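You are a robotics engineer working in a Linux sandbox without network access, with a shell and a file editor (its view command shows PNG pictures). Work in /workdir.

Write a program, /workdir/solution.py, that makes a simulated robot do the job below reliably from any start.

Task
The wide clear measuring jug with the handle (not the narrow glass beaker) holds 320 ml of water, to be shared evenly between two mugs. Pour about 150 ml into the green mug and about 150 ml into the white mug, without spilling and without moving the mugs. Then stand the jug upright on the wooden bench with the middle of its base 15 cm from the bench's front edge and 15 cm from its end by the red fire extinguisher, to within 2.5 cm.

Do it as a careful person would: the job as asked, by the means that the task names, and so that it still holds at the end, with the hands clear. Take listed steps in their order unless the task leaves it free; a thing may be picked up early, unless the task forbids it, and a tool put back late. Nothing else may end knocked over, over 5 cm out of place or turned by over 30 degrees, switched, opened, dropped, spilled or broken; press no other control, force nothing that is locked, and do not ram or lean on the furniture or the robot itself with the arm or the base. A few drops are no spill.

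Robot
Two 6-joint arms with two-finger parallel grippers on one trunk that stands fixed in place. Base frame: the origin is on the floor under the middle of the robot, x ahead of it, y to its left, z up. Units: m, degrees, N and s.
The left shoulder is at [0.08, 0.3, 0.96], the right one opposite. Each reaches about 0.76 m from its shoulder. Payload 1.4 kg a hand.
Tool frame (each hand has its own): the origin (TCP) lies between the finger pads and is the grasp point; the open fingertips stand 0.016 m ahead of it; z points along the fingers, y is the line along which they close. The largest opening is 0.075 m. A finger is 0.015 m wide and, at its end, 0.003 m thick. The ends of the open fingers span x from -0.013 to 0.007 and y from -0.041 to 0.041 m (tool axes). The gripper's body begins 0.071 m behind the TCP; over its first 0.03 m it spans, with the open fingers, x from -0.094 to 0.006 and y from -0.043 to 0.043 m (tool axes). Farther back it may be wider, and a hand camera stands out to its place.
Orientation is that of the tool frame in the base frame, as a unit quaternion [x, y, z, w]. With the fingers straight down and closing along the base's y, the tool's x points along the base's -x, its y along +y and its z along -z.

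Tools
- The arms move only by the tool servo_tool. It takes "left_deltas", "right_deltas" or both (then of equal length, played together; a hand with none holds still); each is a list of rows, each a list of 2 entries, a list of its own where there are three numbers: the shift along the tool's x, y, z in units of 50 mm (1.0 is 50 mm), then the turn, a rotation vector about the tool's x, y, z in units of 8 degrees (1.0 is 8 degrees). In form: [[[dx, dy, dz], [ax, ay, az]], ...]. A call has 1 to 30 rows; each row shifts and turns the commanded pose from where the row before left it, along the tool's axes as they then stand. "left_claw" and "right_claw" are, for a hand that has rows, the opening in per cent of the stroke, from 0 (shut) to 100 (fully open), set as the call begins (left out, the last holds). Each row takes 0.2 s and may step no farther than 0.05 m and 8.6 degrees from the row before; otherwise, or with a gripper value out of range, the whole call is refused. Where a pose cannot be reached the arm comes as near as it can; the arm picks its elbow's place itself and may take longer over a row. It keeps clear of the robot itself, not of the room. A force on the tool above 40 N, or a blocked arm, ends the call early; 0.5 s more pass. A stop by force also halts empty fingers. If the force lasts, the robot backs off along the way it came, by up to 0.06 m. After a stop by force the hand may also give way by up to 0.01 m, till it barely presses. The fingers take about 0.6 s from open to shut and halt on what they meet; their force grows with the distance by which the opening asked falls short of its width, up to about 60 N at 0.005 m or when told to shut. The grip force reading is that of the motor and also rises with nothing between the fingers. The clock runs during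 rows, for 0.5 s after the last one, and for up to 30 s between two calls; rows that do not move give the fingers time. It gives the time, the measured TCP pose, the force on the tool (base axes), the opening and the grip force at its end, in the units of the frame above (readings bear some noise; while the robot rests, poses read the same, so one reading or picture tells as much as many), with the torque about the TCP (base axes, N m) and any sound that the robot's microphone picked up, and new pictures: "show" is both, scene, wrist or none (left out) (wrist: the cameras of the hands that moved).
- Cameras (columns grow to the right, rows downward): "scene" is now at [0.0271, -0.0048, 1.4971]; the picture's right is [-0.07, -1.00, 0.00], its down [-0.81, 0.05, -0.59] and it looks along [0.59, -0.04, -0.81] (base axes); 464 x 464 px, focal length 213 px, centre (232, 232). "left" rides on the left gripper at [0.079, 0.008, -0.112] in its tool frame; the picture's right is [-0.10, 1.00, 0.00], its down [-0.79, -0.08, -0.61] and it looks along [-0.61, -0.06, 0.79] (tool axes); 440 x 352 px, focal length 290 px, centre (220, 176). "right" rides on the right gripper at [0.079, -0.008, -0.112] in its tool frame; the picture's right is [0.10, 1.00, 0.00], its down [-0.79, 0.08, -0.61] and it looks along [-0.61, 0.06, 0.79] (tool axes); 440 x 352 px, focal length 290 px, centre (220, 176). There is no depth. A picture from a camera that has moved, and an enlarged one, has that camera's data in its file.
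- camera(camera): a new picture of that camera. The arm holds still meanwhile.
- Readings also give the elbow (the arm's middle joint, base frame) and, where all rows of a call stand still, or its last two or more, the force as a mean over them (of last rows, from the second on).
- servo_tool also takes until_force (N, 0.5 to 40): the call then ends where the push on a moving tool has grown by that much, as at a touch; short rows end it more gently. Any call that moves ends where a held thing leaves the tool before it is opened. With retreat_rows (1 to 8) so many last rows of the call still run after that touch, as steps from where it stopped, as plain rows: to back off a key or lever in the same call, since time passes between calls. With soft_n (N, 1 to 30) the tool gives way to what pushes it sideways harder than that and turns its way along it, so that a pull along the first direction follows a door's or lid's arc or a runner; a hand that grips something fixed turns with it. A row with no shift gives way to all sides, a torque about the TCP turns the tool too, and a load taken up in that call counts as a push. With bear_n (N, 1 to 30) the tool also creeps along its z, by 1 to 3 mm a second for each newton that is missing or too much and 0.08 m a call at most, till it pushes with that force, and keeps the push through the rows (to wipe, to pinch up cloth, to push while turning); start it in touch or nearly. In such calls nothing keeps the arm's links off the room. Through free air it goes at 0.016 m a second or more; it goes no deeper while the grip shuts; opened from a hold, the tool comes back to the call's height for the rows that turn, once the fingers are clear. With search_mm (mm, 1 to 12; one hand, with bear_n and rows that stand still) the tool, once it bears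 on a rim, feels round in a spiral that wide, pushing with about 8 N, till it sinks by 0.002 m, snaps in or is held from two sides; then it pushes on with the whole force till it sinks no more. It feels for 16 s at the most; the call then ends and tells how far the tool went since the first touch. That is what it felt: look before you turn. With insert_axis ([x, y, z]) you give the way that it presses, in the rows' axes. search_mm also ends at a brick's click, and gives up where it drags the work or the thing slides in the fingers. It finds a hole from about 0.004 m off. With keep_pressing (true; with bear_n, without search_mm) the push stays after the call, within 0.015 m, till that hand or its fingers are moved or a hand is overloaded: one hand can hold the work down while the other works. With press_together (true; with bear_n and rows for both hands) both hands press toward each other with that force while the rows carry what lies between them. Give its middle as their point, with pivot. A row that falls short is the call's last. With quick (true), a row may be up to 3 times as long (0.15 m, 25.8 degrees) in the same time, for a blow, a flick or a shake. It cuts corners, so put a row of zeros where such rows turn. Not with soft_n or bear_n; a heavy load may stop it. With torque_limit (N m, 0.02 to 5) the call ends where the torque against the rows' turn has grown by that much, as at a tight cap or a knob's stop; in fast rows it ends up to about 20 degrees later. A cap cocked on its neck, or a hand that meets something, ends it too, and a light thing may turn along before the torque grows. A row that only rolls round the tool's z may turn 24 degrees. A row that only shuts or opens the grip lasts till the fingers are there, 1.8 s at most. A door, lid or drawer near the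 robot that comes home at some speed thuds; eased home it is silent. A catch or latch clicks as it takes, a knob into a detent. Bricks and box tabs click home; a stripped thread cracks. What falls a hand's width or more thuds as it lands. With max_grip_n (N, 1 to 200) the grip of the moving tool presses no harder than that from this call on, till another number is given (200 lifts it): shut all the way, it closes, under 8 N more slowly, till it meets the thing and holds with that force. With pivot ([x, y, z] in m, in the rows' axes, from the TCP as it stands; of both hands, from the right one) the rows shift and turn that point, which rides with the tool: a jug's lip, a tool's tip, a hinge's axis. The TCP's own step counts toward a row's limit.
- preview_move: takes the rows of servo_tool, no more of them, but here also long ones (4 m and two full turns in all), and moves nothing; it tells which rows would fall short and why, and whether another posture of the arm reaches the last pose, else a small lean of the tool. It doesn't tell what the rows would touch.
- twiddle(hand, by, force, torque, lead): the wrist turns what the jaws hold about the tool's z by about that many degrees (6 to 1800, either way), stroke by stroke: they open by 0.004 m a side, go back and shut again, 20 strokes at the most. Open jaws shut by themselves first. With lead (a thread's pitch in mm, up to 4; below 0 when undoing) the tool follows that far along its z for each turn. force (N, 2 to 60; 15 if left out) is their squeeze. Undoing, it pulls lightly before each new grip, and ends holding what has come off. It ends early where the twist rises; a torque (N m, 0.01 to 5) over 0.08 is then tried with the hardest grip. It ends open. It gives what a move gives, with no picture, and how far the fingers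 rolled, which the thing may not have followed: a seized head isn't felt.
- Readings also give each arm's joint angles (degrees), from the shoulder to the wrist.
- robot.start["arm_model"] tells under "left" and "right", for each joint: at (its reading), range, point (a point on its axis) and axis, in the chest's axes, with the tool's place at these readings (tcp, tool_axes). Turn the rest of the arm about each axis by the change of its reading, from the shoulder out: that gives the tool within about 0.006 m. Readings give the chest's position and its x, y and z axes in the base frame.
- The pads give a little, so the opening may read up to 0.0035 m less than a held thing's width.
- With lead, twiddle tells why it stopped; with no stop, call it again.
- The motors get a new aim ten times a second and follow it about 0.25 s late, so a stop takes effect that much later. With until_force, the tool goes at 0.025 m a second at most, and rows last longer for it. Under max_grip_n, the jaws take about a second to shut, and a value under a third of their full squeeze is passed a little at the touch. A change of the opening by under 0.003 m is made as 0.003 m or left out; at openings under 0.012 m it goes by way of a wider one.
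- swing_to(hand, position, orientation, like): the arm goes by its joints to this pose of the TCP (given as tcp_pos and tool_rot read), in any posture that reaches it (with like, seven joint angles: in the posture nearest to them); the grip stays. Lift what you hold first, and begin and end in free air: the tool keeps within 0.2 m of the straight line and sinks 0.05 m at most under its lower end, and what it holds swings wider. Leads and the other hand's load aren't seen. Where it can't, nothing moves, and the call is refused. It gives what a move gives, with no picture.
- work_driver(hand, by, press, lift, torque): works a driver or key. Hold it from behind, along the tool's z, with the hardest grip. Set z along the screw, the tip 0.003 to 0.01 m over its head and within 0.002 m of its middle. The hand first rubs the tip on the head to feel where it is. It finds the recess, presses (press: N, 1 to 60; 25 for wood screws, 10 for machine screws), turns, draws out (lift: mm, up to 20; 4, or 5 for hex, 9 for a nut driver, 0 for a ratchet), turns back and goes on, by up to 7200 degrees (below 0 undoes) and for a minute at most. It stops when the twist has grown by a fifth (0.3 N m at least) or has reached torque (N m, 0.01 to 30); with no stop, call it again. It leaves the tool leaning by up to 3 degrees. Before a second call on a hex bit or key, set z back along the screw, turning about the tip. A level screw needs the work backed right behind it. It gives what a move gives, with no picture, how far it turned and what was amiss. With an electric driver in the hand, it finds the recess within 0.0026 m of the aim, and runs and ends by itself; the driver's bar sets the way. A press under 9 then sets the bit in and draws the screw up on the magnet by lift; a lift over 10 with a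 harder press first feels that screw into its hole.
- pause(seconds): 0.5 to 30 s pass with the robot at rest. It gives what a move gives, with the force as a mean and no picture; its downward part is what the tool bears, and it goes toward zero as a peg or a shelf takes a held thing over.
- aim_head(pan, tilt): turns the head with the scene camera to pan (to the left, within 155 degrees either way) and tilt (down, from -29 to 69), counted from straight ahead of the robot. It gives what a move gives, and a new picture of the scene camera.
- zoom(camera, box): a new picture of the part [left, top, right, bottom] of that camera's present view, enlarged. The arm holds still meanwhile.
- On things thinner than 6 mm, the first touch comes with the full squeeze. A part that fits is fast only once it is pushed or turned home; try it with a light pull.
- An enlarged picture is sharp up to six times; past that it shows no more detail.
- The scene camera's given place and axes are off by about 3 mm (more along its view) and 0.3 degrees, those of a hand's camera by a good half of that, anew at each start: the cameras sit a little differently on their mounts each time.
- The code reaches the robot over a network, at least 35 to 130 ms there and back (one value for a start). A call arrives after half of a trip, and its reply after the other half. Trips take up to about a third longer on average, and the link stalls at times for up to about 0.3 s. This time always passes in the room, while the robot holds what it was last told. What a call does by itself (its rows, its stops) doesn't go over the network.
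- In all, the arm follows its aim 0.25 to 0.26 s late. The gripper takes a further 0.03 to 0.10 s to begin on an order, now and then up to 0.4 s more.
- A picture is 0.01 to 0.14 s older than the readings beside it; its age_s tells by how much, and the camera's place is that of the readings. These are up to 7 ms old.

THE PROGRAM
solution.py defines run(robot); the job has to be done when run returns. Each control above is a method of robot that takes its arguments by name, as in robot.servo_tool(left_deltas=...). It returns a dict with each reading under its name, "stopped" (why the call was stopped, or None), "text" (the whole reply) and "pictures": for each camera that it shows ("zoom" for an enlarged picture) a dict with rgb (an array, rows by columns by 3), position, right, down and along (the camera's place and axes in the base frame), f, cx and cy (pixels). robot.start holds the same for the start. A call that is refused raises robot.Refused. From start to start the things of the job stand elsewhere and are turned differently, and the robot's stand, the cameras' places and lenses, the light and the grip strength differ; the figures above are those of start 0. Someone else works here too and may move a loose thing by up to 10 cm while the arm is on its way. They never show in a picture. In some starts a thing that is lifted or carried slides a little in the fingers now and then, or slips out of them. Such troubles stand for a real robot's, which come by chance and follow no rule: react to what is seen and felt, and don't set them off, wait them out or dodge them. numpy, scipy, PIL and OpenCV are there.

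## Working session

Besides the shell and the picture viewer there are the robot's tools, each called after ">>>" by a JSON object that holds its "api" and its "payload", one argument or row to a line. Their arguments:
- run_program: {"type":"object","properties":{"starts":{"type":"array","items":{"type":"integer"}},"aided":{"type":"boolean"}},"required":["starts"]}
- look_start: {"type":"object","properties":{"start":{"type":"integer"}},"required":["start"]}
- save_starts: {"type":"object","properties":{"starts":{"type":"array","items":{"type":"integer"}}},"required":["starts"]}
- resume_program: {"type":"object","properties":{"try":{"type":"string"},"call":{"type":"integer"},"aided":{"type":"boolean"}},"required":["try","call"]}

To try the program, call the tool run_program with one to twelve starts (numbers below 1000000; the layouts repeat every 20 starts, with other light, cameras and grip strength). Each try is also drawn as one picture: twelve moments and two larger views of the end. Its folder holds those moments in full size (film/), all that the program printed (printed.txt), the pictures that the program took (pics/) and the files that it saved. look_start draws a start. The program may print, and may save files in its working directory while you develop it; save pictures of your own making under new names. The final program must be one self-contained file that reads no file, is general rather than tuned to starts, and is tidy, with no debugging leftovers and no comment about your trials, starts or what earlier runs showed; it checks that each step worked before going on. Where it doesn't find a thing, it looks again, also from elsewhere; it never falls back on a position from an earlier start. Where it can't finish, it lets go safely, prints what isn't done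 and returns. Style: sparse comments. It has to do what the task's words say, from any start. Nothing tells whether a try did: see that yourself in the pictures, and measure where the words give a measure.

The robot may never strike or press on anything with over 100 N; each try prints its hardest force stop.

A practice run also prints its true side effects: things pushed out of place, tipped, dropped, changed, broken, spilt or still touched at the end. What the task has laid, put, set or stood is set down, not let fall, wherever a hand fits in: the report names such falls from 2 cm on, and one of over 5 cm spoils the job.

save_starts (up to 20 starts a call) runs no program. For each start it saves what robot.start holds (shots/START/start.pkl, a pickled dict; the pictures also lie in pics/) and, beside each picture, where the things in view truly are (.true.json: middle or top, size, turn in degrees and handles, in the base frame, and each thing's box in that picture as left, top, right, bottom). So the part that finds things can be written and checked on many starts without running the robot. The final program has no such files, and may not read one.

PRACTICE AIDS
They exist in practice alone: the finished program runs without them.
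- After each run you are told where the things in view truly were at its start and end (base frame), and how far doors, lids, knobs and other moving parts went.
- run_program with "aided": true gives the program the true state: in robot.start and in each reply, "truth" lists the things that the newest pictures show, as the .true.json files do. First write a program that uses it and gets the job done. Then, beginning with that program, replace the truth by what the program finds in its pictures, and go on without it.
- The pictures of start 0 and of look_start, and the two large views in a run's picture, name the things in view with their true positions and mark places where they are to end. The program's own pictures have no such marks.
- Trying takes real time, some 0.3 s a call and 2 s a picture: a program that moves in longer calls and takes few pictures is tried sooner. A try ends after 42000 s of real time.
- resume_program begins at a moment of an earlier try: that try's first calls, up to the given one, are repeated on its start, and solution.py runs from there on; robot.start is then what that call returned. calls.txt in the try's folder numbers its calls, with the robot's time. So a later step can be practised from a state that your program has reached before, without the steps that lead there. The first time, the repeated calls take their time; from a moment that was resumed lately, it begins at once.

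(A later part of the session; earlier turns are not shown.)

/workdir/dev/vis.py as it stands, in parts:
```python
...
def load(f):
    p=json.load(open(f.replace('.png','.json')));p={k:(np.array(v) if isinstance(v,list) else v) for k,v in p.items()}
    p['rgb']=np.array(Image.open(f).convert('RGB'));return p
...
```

```bash
cd /workdir && cat dev/fake.py && cat kin.py
```

```text
import sys,json,glob,pickle;sys.path.insert(0,'/workdir')
import kin,numpy as np
src=open('/workdir/src/a_see.py').read()+open('/workdir/src/b_do.py').read()
G={};exec(src,G);globals().update({k:v for k,v in G.items() if not k.startswith('__')})
np.set_printoptions(precision=1,suppress=True,linewidth=200)
class Refused(Exception): pass
class Fake:
    Refused=Refused
    def __init__(s,n,block=(),V=False):
        s.start=pickle.load(open(f'/workdir/shots/{n}/start.pkl','rb'));s.V=V
        T=json.load(open(glob.glob(f'/workdir/shots/{n}/pics/*scene*.true.json')[0]));T=T if isinstance(T,list) else T['things']
        g=lambda n:[o for o in T if o['name'].startswith(n)]
        d=lambda o,k:np.r_[np.array(o['centre'][:2])-k*np.array([np.cos(np.radians(o['yaw'])),np.sin(np.radians(o['yaw']))]),.86]
        s.mugs=dict(zip(('green','white'),[d(m,.019) for m in g('mug')]));s.jug=d(g('measuring')[0],.0153),np.eye(3)
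        s.goal=np.array(g('wash bench')[0]['top'])-[.16,.41,0]
        s.c={h:(np.array(s.start[h+'_tcp_pos']),Rotation.from_quat(s.start[h+'_tool_rot']).as_matrix()) for h in('left','right')}
        s.m=dict(s.c);s.q={h:np.array(s.start[h+'_joint angles']) for h in s.c};s.w={h:.075 for h in s.c};s.hold={};s.n=0;s.block=block
        s.mg={};s.left=320;s.ml=dict(green=0,white=0);s.clear=9;s.worst=0;s.qmin=99;s.j5=0;s.j7=0
    def reply(s,stopped=None):
        r=dict(stopped=stopped)
        for h in s.c: r[h+'_tcp_pos']=s.m[h][0];r[h+'_tool_rot']=Rotation.from_matrix(s.m[h][1]).as_quat();r[h+'_width']=s.w[h]
        return r
    def pause(s,seconds): return s.reply()
    def settle(s,h,k=1):
        c=s.c[h]
        if h not in s.hold: s.m[h]=c;return
        if len(s.hold)==2: return
        sag=(0.2+s.left/1000)*LEAD_PER_KG*k*(1.15 if s.m[h][0][0]>.6 and s.left<250 else 1)
        for f in np.linspace(1,0,41):
            m=moved(c,-sag*f);o,R=m[0]+m[1]@s.hold[h][0],m[1]@s.hold[h][1]
            if o[2]>=.8599 or tilt_of(R)>20: break
        s.m[h]=m;s.jug=o,R
        P=o+JUG_SKIN@R.T
        for mu in s.mugs.values():
            s.clear=min(s.clear,np.hypot(np.maximum(np.linalg.norm((P-mu)[:,:2],axis=1)-.039,0),np.maximum(P[:,2]-.955,0)).min())
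        eq=np.interp(tilt_of(R),LEFT_AT_TILT[1],LEFT_AT_TILT[0])
        if eq<s.left:
            col=min(s.mugs,key=lambda c:apart(s.mugs[c],o+R@LIP));s.ml[col]+=s.left-eq;s.left=eq
            if s.V: print('      flow',col,round(tilt_of(R),1),(o+R@LIP-s.mugs[col]-[0,0,.095])*1000)
    def servo_tool(s,**k):
        h='left' if 'left_deltas' in k else 'right';rows=k[h+'_deltas'];s.n+=1
        assert 1<=len(rows)<=30,len(rows)
        cl=k.get(h+'_claw')
        if cl==0: s.w[h]=.0099 if h=='left' else .007;p,R=s.m[h];s.hold[h]=R.T@(s.jug[0]-p),R.T@s.jug[1]
        elif cl: s.w[h]=cl*.00075;s.hold.pop(h,0)
        for i,(d,a) in enumerate(rows):
            assert np.linalg.norm(d)<=1 and np.linalg.norm(a)*8<=8.6,(s.n,d,a)
            p,R=s.c[h];s.c[h]=p+R@np.array(d)*.05,R@turn(np.array(a)*8);s.settle(h)
            if i%4==0 or i==len(rows)-1:
                s.q[h],e=kin.ik(h,*s.c[h],s.q[h]);s.worst=max(s.worst,e);s.qmin=min(s.qmin,s.q[h][3]);s.j5=max(s.j5,abs(s.q[h][4]));s.j7=max(s.j7,abs(s.q[h][6]))
                L=kin.fk(h,s.q[h],links=True);s.mg[s.n]=min(s.mg.get(s.n,(99,))[0],(.5163-np.linalg.norm(L[4]-L[1]))*1000-e),h[0],len(rows)
                if e>1 and s.V: print('   IK',s.n,h,i,e,s.q[h])
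        st=None
        if h in s.hold and s.left>250 and s.block and s.c[h][0][2]-s.m[h][0][2]>.047:
            s.c[h]=s.m[h];s.settle(h,.7);st='stopped in row 9: the arm was blocked'
        if s.V: print(s.n,h,len(rows),s.m[h][0]*1000,'jug',s.jug[0]*1000,round(tilt_of(s.jug[1]),1),round(yaw_of(s.jug[1])),'clear %.0f'%(s.clear*1000),st or '')
        return s.reply(st)
class V:
    def __init__(s,ml): s.ml=ml
    def water_in(s,m): return s.ml
def fm(j,c): j.mugs[c]=j.robot.mugs[c].copy();return V(j.robot.ml[c])
def fj(j): j.stand=j.robot.jug[0].copy(),rot('z',yaw_of(j.robot.jug[1]));return 0
def fg(j): j.goal=j.robot.goal
def sg(j,arm,*a): arm.note_jug(*j.robot.jug);return True
Job.find_mug,Job.find_jug,Job.find_goal,Job.sight=fm,fj,fg,sg
Job.turn_head=lambda j:None;Job.hand_error=lambda j,*a:a[-1]
if __name__=='__main__':
  for n in eval(sys.argv[1]):
    f=Fake(n,block='b' in sys.argv,V='v' in sys.argv);import io,contextlib
    run(f);print(n,'calls',f.n,'clear %.0f'%(f.clear*1000),'ik %.1f'%f.worst,'q4min %.0f j5 %.0f j7 %.0f'%(f.qmin,f.j5,f.j7),' '.join('%d%s%d:%.0f'%(k,v[1],v[2],v[0]) for k,v in f.mg.items() if v[0]<30))
import numpy as np,pickle
from scipy.spatial.transform import Rotation as Rot
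from scipy.optimize import least_squares
S=pickle.load(open('/workdir/shots/0/start.pkl','rb'))
M=S['arm_model']
def fk(hand,q,M=M,links=False):
    m=M[hand];R=np.eye(3);t=np.zeros(3);pts=[]
    for i in range(7):
        a=np.array(m['axis'][i]);c=np.array(m['point'][i])
        pts.append(R@c+t+[0,0,.96])
        if not a.any(): continue
        Ri=Rot.from_rotvec(a/np.linalg.norm(a)*np.radians(q[i]-m['at'][i])).as_matrix()
        t=R@(c-Ri@c)+t;R=R@Ri
    T=Rot.from_matrix(np.array(m['tool_axes']).T).as_matrix()
    if links: return pts
    return R@np.array(m['tcp'])+t+[0,0,.96],R@T
def ik(hand,p,R,q0=None):
    m=M[hand];idx=[0,1,3,4,5,6];rg=np.array(m['range'])[idx]
    q0=np.array(m['at'] if q0 is None else q0,float)
    def full(x):
        q=np.zeros(7);q[idx]=x;return q
    def f(x):
        pp,RR=fk(hand,full(x));return np.r_[(pp-p)*1000,np.degrees(Rot.from_matrix(RR@R.T).as_rotvec())*3]
    s=least_squares(f,np.clip(q0[idx],rg[:,0]+.1,rg[:,1]-.1),bounds=(rg[:,0],rg[:,1]))
    return full(s.x),np.linalg.norm(s.fun)
def rot(ax,deg): return Rot.from_euler(ax,deg,degrees=True).as_matrix()
def tool(az,pitch,roll=0):
    return rot('z',az)@rot('y',pitch+90)@rot('z',roll)
if __name__=='__main__':
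    np.set_printoptions(precision=0,suppress=True)
    print(tool(0,90))
    for pitch in (10,20,30,40):
        print('pitch',pitch)
        Rg=tool(0,pitch)
        for h in ([.58,.26,.96],[.652,.326,.96],[.6,.37,.96],[.46,.3,1.0]):
            print(' grasp',h,*ik('left',np.array(h),Rg))
        for mug in ([.56,-.145],[.65,-.06],[.62,.1],[.54,.1]):
          for yaw in (0,-20):
            out=[]
            for tilt in (0,60,90):
                Rj=rot('z',yaw)@rot('x',tilt)
                lip=np.r_[mug,1.0 if tilt else 1.12]
                q,e=ik('left',lip+Rj@np.array([0,.1665,-.045]),Rj@Rg)
                out.append(f'{q[[0,1,3,4,5,6]]} {e:.0f}')
            print(' pour',mug,yaw,*out)
```

```bash
cd /workdir && ls runs | tail -30 && cat src/a_see.py && cat dev/harness.py
```

```text
018_start88874
018_start903
018_start999999
019_start5221
020_start5221
021_start2014
021_start3018
021_start6206
021_start7010
021_start8801
022_start40100
022_start6206
022_start88874
023_start40100
023_start6206
023_start88874
024_start3018
024_start6206
024_start7010
024_start88874
025_start2003
025_start6206
025_start7010
025_start903
026_start1409
026_start3018
026_start6206
026_start7010
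026_start88874
026_start903
"""Share the jug's water between two mugs, then stand the jug near the bench's corner.

The left hand pours, holding the jug by its handle. The corner is beyond its reach, so the
right hand then takes the jug over by the rim. Units: m, degrees, ml.
"""
import itertools

import cv2
import numpy as np
from scipy.spatial.transform import Rotation

UP = np.array([0.0, 0.0, 1.0])
ZERO = np.zeros(3)


class Trouble(Exception):
    """A step that could not be done."""


def rot(axis, degrees):
    return Rotation.from_euler(axis, degrees, degrees=True).as_matrix()


def turn(vector):
    return Rotation.from_rotvec(vector, degrees=True).as_matrix()


def rotvec(R):
    return Rotation.from_matrix(R).as_rotvec(degrees=True)


def tilt_of(R):
    return np.degrees(np.arccos(np.clip(R[2, 2], -1, 1)))


def yaw_of(R):
    return np.degrees(np.arctan2(R[1, 0], R[0, 0]))


def ring(radius, angle, z):
    """Points round the z axis; angle 0 is -y and 90 is +x."""
    radius, angle, z = np.broadcast_arrays(radius, np.radians(angle), z)
    return np.stack([radius * np.sin(angle), -radius * np.cos(angle), z], -1)


# ---- Shapes. Origins lie in the middle of the base; the jug's spout is at -y, its handle at +y.

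JUG_HEIGHT = 0.1436
JUG_MIDDLE = np.array([0, 0, 0.1])
LIP = np.array([0, -0.07, 0.1445])
MUG_HEIGHT, MUG_RADIUS, MUG_BORE, MUG_FLOOR = 0.095, 0.039, 0.035, 0.005
MUG_ML_PER_M = np.pi * MUG_BORE ** 2 * 1e6


def jug_wall(angle, z, offset=0.0):
    spout = np.exp(-(((angle + 180) % 360 - 180) / 17.4) ** 2)
    flare = 0.0111 * np.clip((z - 0.11) / (JUG_HEIGHT - 0.11), 0, 1)
    return ring(0.0501 + 0.069 * z + spout * flare + offset, angle, z)


def jug_scale():
    """Points on the red ticks and figures."""
    points = []
    for i, z in enumerate((0.1214, 0.1084, 0.0953, 0.0813, 0.0673, 0.0521)):
        points += [(a, z) for a in np.arange(68.6, 78 if i % 2 else 85, 2.66)]
        if i % 2 == 0:
            figures = np.arange(89.3, 101 if i else 111, 3.55)
            points += [(a, z + dz) for a in figures for dz in (-0.0014, 0.0014)]
    return jug_wall(*np.array(points).T, -0.0008)


JUG_RIM = jug_wall(np.r_[-180:-30:6, -30:30:4, 30:180:6], JUG_HEIGHT, -0.0015)
JUG_SCALE = jug_scale()
JUG_SKIN = jug_wall(*np.meshgrid(np.r_[-180:180:10], np.linspace(0, JUG_HEIGHT, 15))).reshape(-1, 3)


def facing(eye, radius):
    """The angle that faces each eye, and how far from it a cylinder's outline lies."""
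    x, y = eye[:, :1], eye[:, 1:2]
    half = np.arccos(np.clip(radius / np.hypot(x, y), -1, 1))
    return np.degrees(np.arctan2(x, -y)), np.degrees(half)


def jug_lines(eye):
    """What an eye sees of the jug: (kind of evidence, points, weight)."""
    face, half = facing(eye, 0.0501 + 0.069 * eye[:, 2:])
    z, bar = np.linspace(0.012, 0.11, 14), np.linspace(0.045, 0.112, 10)
    width = 0.005 + 0.0069 * np.minimum(abs((eye[:, 1:2] - 0.095) / eye[:, :1]), 1)
    lines = [("bright", JUG_RIM, 1.2), ("red", JUG_SCALE, 1.0),
             ("edge", ring(0.0477, face + np.linspace(-70, 70, 16), 0.0037), 0.2)]
    for side in (-1, 1):
        lines.append(("edge", jug_wall(face + side * half, z), 0.25))
        lines.append(("dark", ring(0.0919 + 0.03 * bar + side * width, 180, bar), 0.15))
    return lines


def mug_lines(eye):
    face, half = facing(eye, MUG_RADIUS)
    z, arc = np.linspace(0.012, 0.088, 14), np.linspace(-70, 70, 16)
    return [("bright", ring(0.0373, np.r_[0:360:10], 0.0934), 0.5),
            ("step", ring(MUG_RADIUS, face + half, z), 0.4),
            ("step", ring(MUG_RADIUS, face - half, z), 0.4),
            ("step", ring(0.0374, face + arc, 0.0016), 0.4),
            ("step", ring(0.0383, face + 180 + arc, 0.0941), 0.4)]


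# ---- Pictures

DIRECTIONS = 12
BLURS = (7, 3.5, 1.6, 0.5)


def blur(image, sigma):
    return cv2.GaussianBlur(image, (0, 0), sigma)


def in_noise_units(values):
    return values / (1.48 * np.median(abs(values)) + 1e-3)


def line_filters():
    y, x = np.mgrid[-11:12, -11:12]
    for a in np.arange(DIRECTIONS) * np.pi / DIRECTIONS:
        across = (x * np.cos(a) + y * np.sin(a)) / 1.1
        along = (y * np.cos(a) - x * np.sin(a)) / 4
        bell = np.exp(-(across ** 2 + along ** 2) / 2)
        ridge, step = (1 - across ** 2) * bell, across * bell
        ridge -= bell * ridge.sum() / bell.sum()
        yield np.float32(ridge / np.linalg.norm(ridge)), np.float32(step / np.linalg.norm(step))


RIDGE_FILTERS, STEP_FILTERS = zip(*line_filters())


class View:
    """A picture with its camera, and the fitting of shapes to it."""

    def __init__(self, picture):
        self.rgb = np.float32(picture["rgb"])
        self.position = np.array(picture["position"], float)
        self.axes = np.array([picture[k] for k in ("right", "down", "along")], float)
        self.f, self.centre = picture["f"], np.array([picture["cx"], picture["cy"]], float)
        self.cues, self.levels = None, {}

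    def project(self, points):
        q = (points - self.position) @ self.axes.T
        return self.centre + self.f * q[..., :2] / q[..., 2:]

    def sample(self, image, points):
        uv = np.float32(self.project(points) - 0.5)
        return cv2.remap(np.float32(image), uv[..., 0], uv[..., 1], cv2.INTER_LINEAR)

    def colour(self, name):
        r, g, b = blur(self.rgb, 0.8).transpose(2, 0, 1)
        wood = (r > 1.4 * b) & (r > 1.05 * g) & (g > 1.08 * b)
        if name == "wood":
            return wood
        if name == "green":
            return (g > 1.2 * r) & (g > 1.2 * b)
        high, low = np.max([r, g, b], 0), np.min([r, g, b], 0)
        return (low > 0.68 * high) & (low > 1.1 * np.median(g[wood] if wood.any() else g))

    def find_cues(self):
        """Per direction, how much each pixel looks like a line; faint lines count as strong ones."""
        def directed(image, filters):
            return in_noise_units(np.stack([cv2.filter2D(image, -1, k) for k in filters]))

        r, g, b = self.rgb.transpose(2, 0, 1)
        grey, red = (r + g + b) / 3, r - 2 * g + b
        ridge, step = directed(grey, RIDGE_FILTERS), directed(grey, STEP_FILTERS) ** 2
        power = ridge ** 2 + step
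        busy = blur(power.mean(0), 2.5)
        line = ridge ** 2 / (ridge ** 2 + 6 + 0.7 * busy)
        step += 0.3 * (directed(red, STEP_FILTERS) ** 2 + directed(r - b, STEP_FILTERS) ** 2)
        red = blur(red, 0.8) + 128 - cv2.medianBlur(np.uint8(np.clip(red + 128, 0, 255)), 15)
        red = np.maximum(in_noise_units(red), 0) ** 2
        return {"bright": line * (ridge > 0), "dark": line * (ridge < 0), "red": [red / (red + 20)],
                "edge": power / (power + 8 + 1.5 * busy),
                "step": step / (step + 10 + 4 * blur(step.mean(0), 2.5))}

    def evidence(self, kind, level):
        if (kind, level) not in self.levels:
            self.cues = self.cues or self.find_cues()
            s = BLURS[level]
            maps = [np.pad(blur(m, s) - blur(m, 2.5 * s + 4), 2) for m in self.cues[kind]]
            self.levels[kind, level] = np.float32(np.vstack(maps) * np.sqrt(1 + s * s / 2))
        return self.levels[kind, level]

    def score(self, shape, origins, turns, level):
        """How well the picture bears out the shape at each of many poses."""
        height, width = self.rgb.shape[:2]
        A = np.float32(self.axes @ turns).transpose(0, 2, 1)
        shift = np.float32((origins - self.position) @ self.axes.T)[:, None]
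        total = 0
        for kind, points, weight in shape(np.einsum("nji,nj->ni", turns, self.position - origins)):
            q = np.float32(points) @ A + shift
            u, v = (self.centre[i] + 1.5 + self.f * q[..., i] / q[..., 2] for i in (0, 1))
            normal = np.arctan2(-np.gradient(u, axis=1), np.gradient(v, axis=1))
            layer = 0 if kind == "red" else np.round(normal * DIRECTIONS / np.pi) % DIRECTIONS
            u, v = np.clip(u, 0, width + 3), np.clip(v, 0, height + 3) + layer * (height + 4)
            values = cv2.remap(self.evidence(kind, level), np.float32(u), np.float32(v), cv2.INTER_LINEAR)
            total = total + weight * values.mean(1)
        return total

    def fit(self, shape, origin, R, shift, swing, trust=0.004):
        """The best pose near a guess that may be off by shift and swing: origin, turn, score."""
        rng = np.random.default_rng(0)
        spread = np.r_[shift * np.ones(3), swing * np.ones(3)]

        def poses(x):
            turns = turn(x[:, 3:] * spread[3:]) @ R
            return origin + (R - turns) @ JUG_MIDDLE + x[:, :3] * spread[:3], turns

        def pixels(x):
            origins, turns = poses(x)
            probes = np.r_[JUG_RIM[::22], [ZERO]]
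            return self.project(origins[:, None] + probes @ turns.transpose(0, 2, 1)).reshape(len(x), -1)

        def merit(x, level):
            return self.score(shape, *poses(x), level) - trust * (x * x).sum(1)

        seeds = np.r_[[np.zeros(6)], rng.normal(size=(12000, 6))]
        seeds = seeds[np.argsort(-merit(seeds, 0))[:400]]
        spots, unused = pixels(seeds), np.ones(len(seeds), bool)
        J = (pixels(0.1 * np.eye(6)) - pixels(-0.1 * np.eye(6))) / 0.2
        starts = [np.zeros(6)]
        while unused.any() and len(starts) < 10:
            i = np.argmax(unused)
            unused &= abs(spots - spots[i]).max(1) > 18
            starts.append(seeds[i])

        def climb(mean, reach, levels):
            cover = np.linalg.inv(J @ J.T / reach ** 2 + 2 * np.eye(6))
            for level in levels:
                x = np.r_[[mean], rng.multivariate_normal(mean, cover, 200)]
                step = x[np.argsort(-merit(x, level))[:20]] - mean
                mean, cover = mean + step.mean(0), 0.4 * cover + 0.6 * step.T @ step / 20
            return mean

        tops = np.array([climb(x, 9, [1] * 4 + [2] * 4 + [3] * 4) for x in starts])
        best = tops[np.argmax(merit(tops, 3))]
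        tops = np.array([best] + [climb(best, 4, [2] * 2 + [3] * 9) for _ in range(3)])
        origins, turns = poses(tops[[np.argmax(merit(tops, 3))]])
        return origins[0], turns[0], self.score(shape, origins, turns, 3)[0]

    def mug_colour(self, name, origins):
        """The share of each place's wall that has the colour, less that of its surroundings."""
        face, half = facing(self.position - origins, MUG_RADIUS)
        angle, z = (v.ravel() for v in np.meshgrid(np.linspace(-50, 50, 5), (0.02, 0.045, 0.07)))
        mask, origins = self.colour(name), origins[:, None]
        wall = self.sample(mask, origins + ring(MUG_RADIUS, face + angle, z)).mean(1)
        beside = self.sample(mask, origins + ring(0.056, face + half * np.where(angle > 0, 1, -1), z))
        return wall - beside.mean(1)

    def likely_places(self, shape, height, colour=None):
        """The best few places on the bench for an upright thing."""
        x, y = np.mgrid[0.42:0.82:0.004, -0.5:0.6:0.004].reshape(2, -1)
        places = np.c_[x, y, np.full(len(x), height)]
        merit = self.score(shape, places, np.tile(np.eye(3), (len(x), 1, 1)), 2)
        if colour:
            merit += self.mug_colour(colour, places)
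        for _ in range(4):
            best = places[np.argmax(merit)]
            merit[np.linalg.norm(places - best, axis=1) < 0.035] = -np.inf
            yield best

    def water_in(self, mug):
        """Millilitres by the bluish line on the mug's far wall; None where none shows."""
        eye = self.position - mug
        z = np.arange(0.076, 0.02, -0.00025)
        points = ring(MUG_BORE, facing(eye[None], MUG_BORE)[0] + np.linspace(135, 225, 61), z[:, None])
        at_rim = points + (eye - points) * (MUG_HEIGHT - points[..., 2:]) / (eye[2] - points[..., 2:])
        seen = np.hypot(at_rim[..., 0], at_rim[..., 1]) < MUG_BORE - 0.002
        r, g, b = np.log(self.sample(self.rgb, mug + points) + 1).transpose(2, 0, 1)
        cue = 1.5 * (g + b - 2 * r) - g
        cue = cv2.blur(cue, (1, 4))
        rise = np.where(seen[8:], cue[8:] - cue[:-8], np.nan)
        rows = np.isfinite(rise).sum(1) >= 12
        if not rows.any():
            return None
        strength = np.nanpercentile(rise[rows], 35, axis=1)
        if strength.max() < 0.15:
            return None
        return (z[4:-4][rows][np.argmax(strength)] - MUG_FLOOR) * MUG_ML_PER_M

    def top_down(self, image, xs, ys, height):
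        x, y = np.meshgrid(xs, ys, indexing="ij")
        return self.sample(image, np.stack([x, y, np.full_like(x, height)], -1))

    def rough_corner(self, height):
        """The near right corner of the largest stretch of wood."""
        xs, ys = np.arange(0.3, 0.85, 0.004), np.arange(-0.8, 0.5, 0.004)
        wood = np.uint8(self.top_down(self.colour("wood"), xs, ys, height) > 0.5)
        wood = cv2.morphologyEx(wood, cv2.MORPH_OPEN, np.ones((3, 3)))
        count, labels, stats, _ = cv2.connectedComponentsWithStats(wood)
        if count < 2:
            return None
        wood = labels == 1 + np.argmax(stats[1:, cv2.CC_STAT_AREA])
        front = np.argmax(wood.sum(1) > 0.6 * wood.sum(1).max())
        return np.array([xs[front], np.median(ys[np.argmax(wood[front:front + 25], 1)]), height])

    def bench_edges(self, rough):
        """The front edge as x(y) and the right end as y(x), each a line; None where unclear."""
        def line(across, along, rise):
            found = across[np.argmax(rise, 0)]
            keep = abs(found - np.median(found)) < 0.012
            for _ in range(3):
                if keep.mean() < 0.5:
                    return None
                fitted = np.polyfit(along[keep], found[keep], 1)
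                keep = abs(found - np.polyval(fitted, along)) < 0.003
            return fitted

        wood, near = np.float32(self.colour("wood")), np.arange(-0.05, 0.07, 0.001)
        xs, ys = rough[0] + near, rough[1] + np.arange(0.05, 0.3, 0.002)
        light = cv2.blur(self.top_down(self.rgb.mean(2), xs, ys, rough[2]), (9, 1))
        inside = self.top_down(wood, xs, ys, rough[2])
        front = line(xs[2:-2], ys, (light[4:] - light[:-4]) * inside[:-4] * inside[4:])
        xs, ys = rough[0] + np.arange(0.04, 0.24, 0.002), rough[1] + near
        inside = cv2.blur(self.top_down(wood, xs, ys, rough[2]).T, (1, 9))
        end = line(ys[4:-4], xs, inside[8:] - inside[:-8])
        return None if front is None or end is None else (front, end)


# ======== dev harness
import pickle as _pk, time as _tm, traceback as _tb
np.set_printoptions(precision=1, suppress=True, linewidth=200)
_LOG, _FITS, _OUT, _ST, _JOB, _W, _HAND = [], [], open('dbg.txt', 'w'), {'time': 0, 'truth': None, 'n': 0}, [], [], []
def _say(*a):
    print('%3d %6.1f' % (_ST['n'], _ST['time']), *a, file=_OUT, flush=True)
class _Robot:
    def __init__(s, r): s._r, s.start, s.Refused = r, r.start, r.Refused
    def __getattr__(s, name):
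        def call(**k):
            r = getattr(s._r, name)(**k); _ST['n'] += 1; _ST['time'] = r.get('time', _ST['time'])
            if r.get('pictures') and r.get('truth'): _ST['truth'] = r['truth']
            _LOG.append((name, k, {a: b for a, b in r.items() if a not in ('arm_model', 'pictures')}))
            if r.get('stopped'): _say('STOPPED', r['stopped']); print('STOPPED', _ST['n'], r['stopped'][:60])
            for l in r.get('text', '').splitlines():
                if any(w in l.lower() for w in ('sound', 'short', 'heard', 'thud', 'click', 'reach')): _say('TEXT', l[:200])
            return r
        return call
def _wrap(cls, name, after):
    f = getattr(cls, name)
    def g(s, *a, **k):
        r = f(s, *a, **k); after(s, r, *a, **k); return r
    setattr(cls, name, g)
def _pic(v): return dict(rgb=np.uint8(v.rgb), position=v.position, right=v.axes[0], down=v.axes[1], along=v.axes[2], f=v.f, cx=v.centre[0], cy=v.centre[1])
def _fit(v, r, shape, origin, R, *a):
    import sys
    who = [sys._getframe(i).f_code.co_name for i in (2, 3, 4)]
    T = _ST['truth'] or []; tr = ''
    if shape is jug_lines:
        j = [o for o in T if o['name'] == 'measuring jug']
        if j: tr = 'TRUE dc %s tilt %s' % ((r[0] + r[1] @ [0, .0153, .0725] - j[0]['centre']) * 1000, j[0]['tilt'])
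    _say('FIT', '<'.join(who), shape.__name__[:3], 'score %.2f' % r[2], 'at', r[0] * 1000, 'moved', (r[0] + r[1] @ LIP - origin - R @ LIP) * 1000, rotvec(r[1] @ R.T), 'tilt %.1f yaw %.1f' % (tilt_of(r[1]), yaw_of(r[1])), tr)
    _FITS.append(dict(n=_ST['n'], who=who, shape=shape.__name__, pic=_pic(v), guess=(origin, R), args=a, fit=r, truth=T))
def _hand(arm, tag):
    v = View(arm.robot.camera(camera=arm.side)['pictures'][arm.side])
    _HAND.append(dict(n=_ST['n'], tag=tag, side=arm.side, pic=_pic(v), pose=arm.pose, hold=arm.hold, width=arm.width))
def _follow(arm, r, poses, **k):
    x = ''
    if arm.hold:
        o, R = arm.jug(); x = 'tilt %.1f base z %.0f' % (tilt_of(R), (o[2] - _JOB[0].bench) * 1000)
        if tilt_of(R) > 20:
            m = min(_JOB[0].mugs.values(), key=lambda m: np.linalg.norm((m - o - R @ LIP)[:2])); x += ' lip %s' % ((o + R @ LIP - m - MUG_HEIGHT * UP) * 1000)
        x += ' lead %.0f' % (np.linalg.norm(arm.lead[:3]) * 1000)
    _say(arm.side, len(poses), 'err', (arm.p - poses[-1][0]) * 1000, rotvec(arm.R @ poses[-1][1].T), 'w %.4f' % arm.width, x)
    if k.get('claw') == 0: _hand(arm, 'grip')
_wrap(View, 'fit', _fit); _wrap(Arm, 'play', _follow)
_wrap(Job, '__init__', lambda s, r, *a: _JOB.append(s))
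_wrap(Job, 'hand_error', lambda s, r, *a: _say('HANDERR', r[:3] * 1000, r[3:]))
_wrap(View, 'water_in', lambda s, r, *a: (_say('WATER', r), _W.append(r and round(r))))
_wrap(Job, 'find_goal', lambda s, r: _say('GOAL', s.goal * 1000))
_wrap(Job, 'tip', lambda s, r, c, rem: (_W.append('%s%.0f' % (c[0], rem)), _say('TIP', c, rem), _hand(s.left, 'tip')))
_wrap(Job, "insist", lambda s, r, arm: _hand(arm, "sight"))
_run = run
def run(robot):
    r = _Robot(robot); _ST['truth'] = robot.start.get('truth'); t = _tm.process_time()
    try:
        _run(r)
    except Exception:
        _tb.print_exc(); _say(_tb.format_exc())
    try:
        j = _JOB[0]
        v = j.look(np.mean(list(j.mugs.values()), 0) + [0, -.03, 0], .2)
        _FITS.append(dict(n=_ST['n'], who=['puddle'], pic=dict(rgb=np.uint8(v.rgb))))
        print('WATERS', *_W); print('FINAL', [round(j.find_mug(c).water_in(j.mugs[c]) or 0) for c in ('green', 'white')], 'time', _ST['time'], 'widths', *[round(h['width'] * 1e4) for h in _HAND])
    except Exception:
        _tb.print_exc()
    _pk.dump(dict(log=_LOG, fits=_FITS, hand=_HAND, start={a: b for a, b in robot.start.items() if a != 'pictures'}), open('dbg.pkl', 'wb'))
```

```bash
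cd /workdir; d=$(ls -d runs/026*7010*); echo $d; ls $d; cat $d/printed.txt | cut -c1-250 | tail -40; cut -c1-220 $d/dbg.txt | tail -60
```

```text
runs/026_start7010
calls.txt
dbg.pkl
dbg.txt
film
film.png
pics
printed.txt
solution.py
Trouble: a place was out of the right hand's reach
Trouble: a place was out of the right hand's reach
Trouble: a place was out of the right hand's reach
Trouble: a place was out of the right hand's reach
Trouble: a place was out of the right hand's reach
Trouble: a place was out of the right hand's reach
Trouble: a place was out of the right hand's reach
Trouble: a place was out of the right hand's reach
Trouble: a place was out of the right hand's reach
Done: the green mug holds about 147 ml.
Done: the white mug holds about 151 ml.
Not done: the jug was not seen standing at its place.
WATERS g182 106 g159 147 w16 151
FINAL [147, 151] time 285.9 widths 97 97 97 97 97 97 97 97 94 94 94 74 74 70 70 70 70 62
 83  178.5 right 2 err [3.  1.3 2.6] [ 0.3 -0.4  0.1] w 0.0601 
 84  179.5 right 2 err [ 1.6  1.1 -2.1] [-0.   0.3  0.3] w 0.0601 
 85  182.3 right 11 err [-2.8 -0.3  6.2] [ 0.2 -0.1  0.1] w 0.0601 
 86  183.5 right 3 err [-0.9  0.2  1.3] [ 0.3 -0.2  0.1] w 0.0601 
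 87  187.3 right 7 err [ 0.4  3.  -3.4] [0.1 0.3 0.8] w 0.0074 
 89  189.6 right 8 err [-0.7 -1.7 10.5] [-2.2 -1.8  0.4] w 0.0074 tilt 3.7 base z 113 lead 14
 90  191.8 left 8 err [ 0.6 -2.8  4.9] [-1.  -1.2 -0.4] w 0.0094 tilt 2.4 base z 110 lead 6
 91  194.0 left 7 err [0.1 0.2 0. ] [0. 0. 0.] w 0.0335 
 92  197.1 left 12 err [0.8 2.6 1.1] [ 0.3 -0.1  0.3] w 0.0335 
 93  199.5 left 9 err [-3.  -0.1 -9.1] [-0.   1.3  0.3] w 0.0335 
 94  199.5 FIT sight<<lambda><search jug score 1.13 at [381.7  -8.5 975.2] moved [ 3.3 -1.4 -1.5] [ 0.8  0.4 -0.2] tilt 2.8 yaw -30.4 
 96  203.8 right 3 err [-1.1 -4.4  3.2] [-1.2 -1.3 -0.4] w 0.0074 tilt 1.8 base z 126 lead 12
 97  207.4 right 15 err [ 1.2  2.4 -0.3] [ 1.8  1.4 -0.4] w 0.0074 tilt 2.3 base z 127 lead 11
 98  211.8 right 19 err [-3.  -1.6  3.2] [-0.1 -0.2  0.2] w 0.0070 tilt 0.2 base z 63 lead 11
 99  211.8 FIT sight<put_down<deliver jug score 1.26 at [ 646.2 -251.4  926.8] moved [-4.6 -8.7 -3.5] [ 2.3 -2.  -1. ] tilt 3.2 yaw -64.8 
100  216.1 TEXT right hand out of reach, approached as far as the arm can: row 5 (row 5: the arm is stretched; short by 0.006 m and 0.0 degrees)
101  216.1 FIT sight<<lambda><search jug score 1.11 at [ 684.5 -244.9  921.5] moved [ 4.6  1.5 33.8] [ 0.1 -4.8 -0.1] tilt 3.1 yaw -64.6 
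103  220.8 right 4 err [11.1  0.2 21.7] [ 0.1 -5.6  0. ] w 0.0070 tilt 5.6 base z 82 lead 15
104  220.8 FIT sight<put_down<deliver jug score 0.21 at [ 660.8 -234.   959.8] moved [-0.1  4.2 15.1] [1.2 1.5 3.1] tilt 4.3 yaw -61.5 
104  220.8 FIT <genexpr><sight<put_down jug score 1.17 at [ 621.  -244.8  868.7] moved [-19.9  -0.1 -65.9] [ 0.2 10.2  0. ] tilt 4.6 yaw -64.6 
104  220.8 FIT <genexpr><sight<put_down jug score 1.17 at [ 620.8 -244.7  868.9] moved [-39.5   1.4 -82.3] [-0.5 -5.7 -0.6] tilt 4.6 yaw -64.7 
104  220.8 FIT <genexpr><sight<put_down jug score 0.55 at [ 623.2 -244.7  904.3] moved [-32.6  14.4 -19.7] [-3.2 15.2 -3.5] tilt 7.7 yaw -68.2 
105  228.4 TEXT right hand out of reach, approached as far as the arm can: row 4 (row 4: the arm is stretched; short by 0.01 m and 1.0 degrees)
106  228.4 FIT sight<<lambda><search jug score 0.29 at [ 649.2 -244.4  883.2] moved [19.4 -1.4 17.1] [ 0.6 -0.2  1.2] tilt 6.3 yaw -63.4 
106  228.4 FIT <genexpr><sight<<lambda> jug score 0.74 at [ 696.1 -250.7  885.4] moved [ 70.3 -19.2  17.6] [5.3 1.5 0.2] tilt 9.5 yaw -64.4 
106  228.4 FIT <genexpr><sight<<lambda> jug score 0.74 at [ 696.5 -251.   884.9] moved [ 68.1 -18.7  -7.5] [  4.7 -14.3  -0.9] tilt 9.5 yaw -64.2 
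106  228.4 FIT <genexpr><sight<<lambda> jug score 1.12 at [ 674.4 -246.   930.8] moved [17.5 -0.3 80.6] [0.4 7.1 0.2] tilt 2.5 yaw -64.8 
108  236.0 right 3 err [ 7.8 -0.8  1.5] [-0.3 -2.2  0. ] w 0.0070 tilt 2.2 base z 61 lead 21
109  236.0 FIT sight<put_down<deliver jug score 0.56 at [ 632.3 -245.5  905.1] moved [-38.6  12.4 -24.2] [-4.3 -4.8 -0.3] tilt 8.4 yaw -65.3 
109  236.0 FIT <genexpr><sight<put_down jug score 1.19 at [ 624.2 -245.4  873.1] moved [-17.1   0.9 -44.5] [0.  6.9 0.5] tilt 4.7 yaw -64.4 
109  236.0 FIT <genexpr><sight<put_down jug score 1.19 at [ 624.4 -245.4  873. ] moved [-34.6   2.1 -61.1] [-0.5 -9.1  0. ] tilt 4.6 yaw -64.4 
109  236.0 FIT <genexpr><sight<put_down jug score 1.19 at [ 624.4 -245.4  873. ] moved [ -4.6  -0.2 -24. ] [ 0.6 22.9  0.9] tilt 4.7 yaw -64.4 
110  244.2 TEXT right hand out of reach, approached as far as the arm can: row 3 (row 3: the arm is stretched; short by 0.007 m and 1.0 degrees)
111  244.2 FIT sight<<lambda><search jug score 1.11 at [ 674.7 -245.4  931.2] moved [15.  -0.1 31.3] [-0.  -4.4 -0.6] tilt 2.5 yaw -64.8 
113  248.8 right 3 err [ -0.7   0.4 -24.3] [-0.1  2.1 -0.1] w 0.0070 tilt 2.1 base z 36 lead 15
114  248.8 FIT sight<put_down<deliver jug score 1.19 at [ 633.5 -245.4  881.4] moved [ -5.5  -0.8 -16.5] [-0.   1.6  0.7] tilt 3.7 yaw -64.3 
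115  253.0 TEXT right hand out of reach, approached as far as the arm can: row 3 (row 3: the arm is stretched; short by 0.007 m and 1.0 degrees)
116  253.0 FIT sight<<lambda><search jug score 1.18 at [ 679.4 -245.2  922.9] moved [ 9.4 -0.5 28.5] [ 0.  -4.7 -0. ] tilt 2.4 yaw -64.7 
118  257.8 right 4 err [ 3.3 -0.6  6. ] [-0.1 -2.5  0. ] w 0.0070 tilt 2.5 base z 66 lead 16
119  257.8 FIT sight<put_down<deliver jug score 0.44 at [ 610.2 -240.2  906. ] moved [-36.    9.7 -19.1] [-0.9  3.8 -1.2] tilt 1.6 yaw -65.9 
119  257.8 FIT <genexpr><sight<put_down jug score 1.19 at [ 621.7 -248.1  863.5] moved [-13.2   1.6 -57.5] [-0.2  8.4 -2.6] tilt 5.9 yaw -67.3 
119  257.8 FIT <genexpr><sight<put_down jug score 1.19 at [ 621.6 -248.   863.5] moved [-30.2   2.9 -72.8] [-1.3 -7.5 -3. ] tilt 5.9 yaw -67.3 
119  257.8 FIT <genexpr><sight<put_down jug score 1.16 at [ 613.7 -244.7  869.6] moved [ -7.7  -0.7 -32.3] [ 1.1 24.4  0.7] tilt 5.9 yaw -64.7 
120  266.0 TEXT right hand out of reach, approached as far as the arm can: row 4 (row 4: the arm is stretched; short by 0.006 m and 1.0 degrees)
121  266.0 FIT sight<<lambda><search jug score 0.75 at [ 702.6 -242.6  900.2] moved [ 46.3 -11.2   3.9] [ 5.6  1.7 -1.4] tilt 6.0 yaw -67.3 
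121  266.0 FIT <genexpr><sight<<lambda> jug score 1.11 at [ 690.1 -242.6  939. ] moved [ 8.9  1.9 33.3] [ 0.4 -8.5 -1. ] tilt 7.7 yaw -67.1 
121  266.0 FIT <genexpr><sight<<lambda> jug score 1.12 at [ 689.9 -242.5  939.2] moved [ 8.7  3.2 12.2] [ -0.  -24.5  -2. ] tilt 7.7 yaw -67.4 
121  266.0 FIT <genexpr><sight<<lambda> jug score 1.10 at [ 701.1 -246.2  933. ] moved [11.4  2.2 47.2] [ 1.   7.  -3.5] tilt 8.1 yaw -70.4 
123  274.5 right 4 err [ -4.5  -0.7 -31.8] [0.2 4.2 0.1] w 0.0055 tilt 4.2 base z 29 lead 36
124  274.5 FIT sight<put_down<deliver jug score 1.10 at [ 654.4 -242.1  923. ] moved [-2.2  4.7 21.3] [ 0.1 -8.4 -1.1] tilt 4.2 yaw -68.4 
125  278.7 TEXT right hand out of reach, approached as far as the arm can: row 1 (row 1: the arm can't take that pose from this posture; short by 0.004 m and 0.0 degrees)
126  279.7 TEXT right hand out of reach, approached as far as the arm can: row 2 (row 2: the arm can't take that pose from this posture; short by 0.005 m and 2.0 degrees)
127  280.9 right 3 err [-2.5  2.4  1.8] [ 0.3 -3.9  0.1] w 0.0055 tilt 3.9 base z 63 lead 34
128  280.9 FIT sight<put_down<attempt jug score 1.09 at [ 632.1 -243.4  886.4] moved [ -6.5  -1.3 -34. ] [0.1 4.9 0.3] tilt 1.1 yaw -68.1 
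129  285.1 TEXT right hand out of reach, approached as far as the arm can: row 1 (row 1: the arm can't take that pose from this posture; short by 0.004 m and 0.0 degrees)
130  285.9 TEXT right hand out of reach, approached as far as the arm can: row 1 (row 1: the arm can't take that pose from this posture; short by 0.005 m and 0.0 degrees)
132  285.9 FIT finder<search<find_mug mug score 0.87 at [607.4  82.7 862.4] moved [-0.2  0.   0.1] [-0.  0.  0.] tilt 0.0 yaw 0.0 
132  285.9 WATER 147.20325077476664
133  285.9 FIT finder<search<find_mug mug score 0.93 at [652.4 -51.4 865.3] moved [ 0.2  0.1 -0.2] [-0. -0. -0.] tilt 0.0 yaw -0.0 
133  285.9 WATER 151.05170177541416
```

```bash
cd /workdir && python3 - <<'E'
import pickle,numpy as np
from scipy.spatial.transform import Rotation as Ro
np.set_printoptions(precision=1,suppress=True,linewidth=200)
D=pickle.load(open('runs/026_start7010/dbg.pkl','rb'))
for i,(n,k,r) in enumerate(D['log']):
    if i+1>=94 and i+1<=120:
        R=Ro.from_quat(r['right_tool_rot']).as_matrix()
        print(i+1,n,len(k.get('right_deltas',[])),r['time'],np.array(r['right_tcp_pos'])*1000,'pitch %.1f az %.1f'%(np.degrees(np.arcsin(-R[2,2])),np.degrees(np.arctan2(R[1,2],R[0,2]))),r['right_joint angles'],r['right_ft_force'])
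print(D['log'][99][2]['text'])
print(D['start'].get('arm_model',{}).get('right'))
E
```

```text
Traceback (most recent call last):
  File "<stdin>", line 7, in <module>
KeyError: 'right_tool_rot'
```

```bash
cd /workdir && python3 dev/fake.py 'range(20)' 2>&1 | grep -v Done; python3 - <<'E'
import json,glob,pickle,numpy as np
for n in range(20):
    T=json.load(open(glob.glob(f'/workdir/shots/{n}/pics/*scene*.true.json')[0]));T=T if isinstance(T,list) else T['things']
    s=pickle.load(open(f'/workdir/shots/{n}/start.pkl','rb'))
    b=[o for o in T if o['name'].startswith('wash bench')][0]
    print(n,b['top'],b.get('yaw'),s['chest position'],[(o['name'][:10],np.round(o['centre'][:2],2).tolist()) for o in T if o['centre'][1]<-0.1 and o['centre'][2]>0.8])
E
```

```text
0 calls 43 clear 12 ik 0.0 q4min 51 j5 59 j7 85 17l18:27 18l4:28
1 calls 43 clear 12 ik 0.0 q4min 56 j5 60 j7 84 
2 calls 43 clear 12 ik 0.0 q4min 71 j5 59 j7 83 
3 calls 43 clear 12 ik 0.0 q4min 60 j5 60 j7 84 
4 calls 43 clear 12 ik 0.0 q4min 52 j5 59 j7 84 17l18:29 18l4:29
5 calls 43 clear 12 ik 0.0 q4min 64 j5 60 j7 84 
6 calls 43 clear 12 ik 0.0 q4min 52 j5 59 j7 84 19l30:28 20l24:28
7 calls 43 clear 12 ik 0.0 q4min 69 j5 60 j7 84 
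8 calls 43 clear 12 ik 0.0 q4min 67 j5 59 j7 83 
9 calls 43 clear 12 ik 0.0 q4min 45 j5 60 j7 85 17l18:19 18l4:19 19l30:23 20l24:25
10 calls 43 clear 12 ik 0.0 q4min 47 j5 61 j7 83 17l17:22 18l4:23 19l30:27 20l24:27 36r19:28 37r4:22 38r4:22 39r4:28 40r8:29 41r7:29 42r13:29
11 calls 43 clear 12 ik 0.0 q4min 67 j5 60 j7 84 
12 calls 41 clear 12 ik 0.0 q4min 71 j5 62 j7 85 
13 calls 43 clear 12 ik 0.0 q4min 52 j5 60 j7 84 17l17:30 19l30:28 20l24:28
14 calls 43 clear 12 ik 0.0 q4min 64 j5 61 j7 83 
15 calls 43 clear 12 ik 0.0 q4min 71 j5 59 j7 83 
16 calls 43 clear 12 ik 0.0 q4min 71 j5 60 j7 84 
17 calls 43 clear 12 ik 0.0 q4min 71 j5 60 j7 83 
18 calls 43 clear 12 ik 0.0 q4min 63 j5 60 j7 83 
19 calls 43 clear 12 ik 0.0 q4min 71 j5 59 j7 82 Traceback (most recent call last):
  File "<stdin>", line 6, in <module>
KeyError: 'centre'
```

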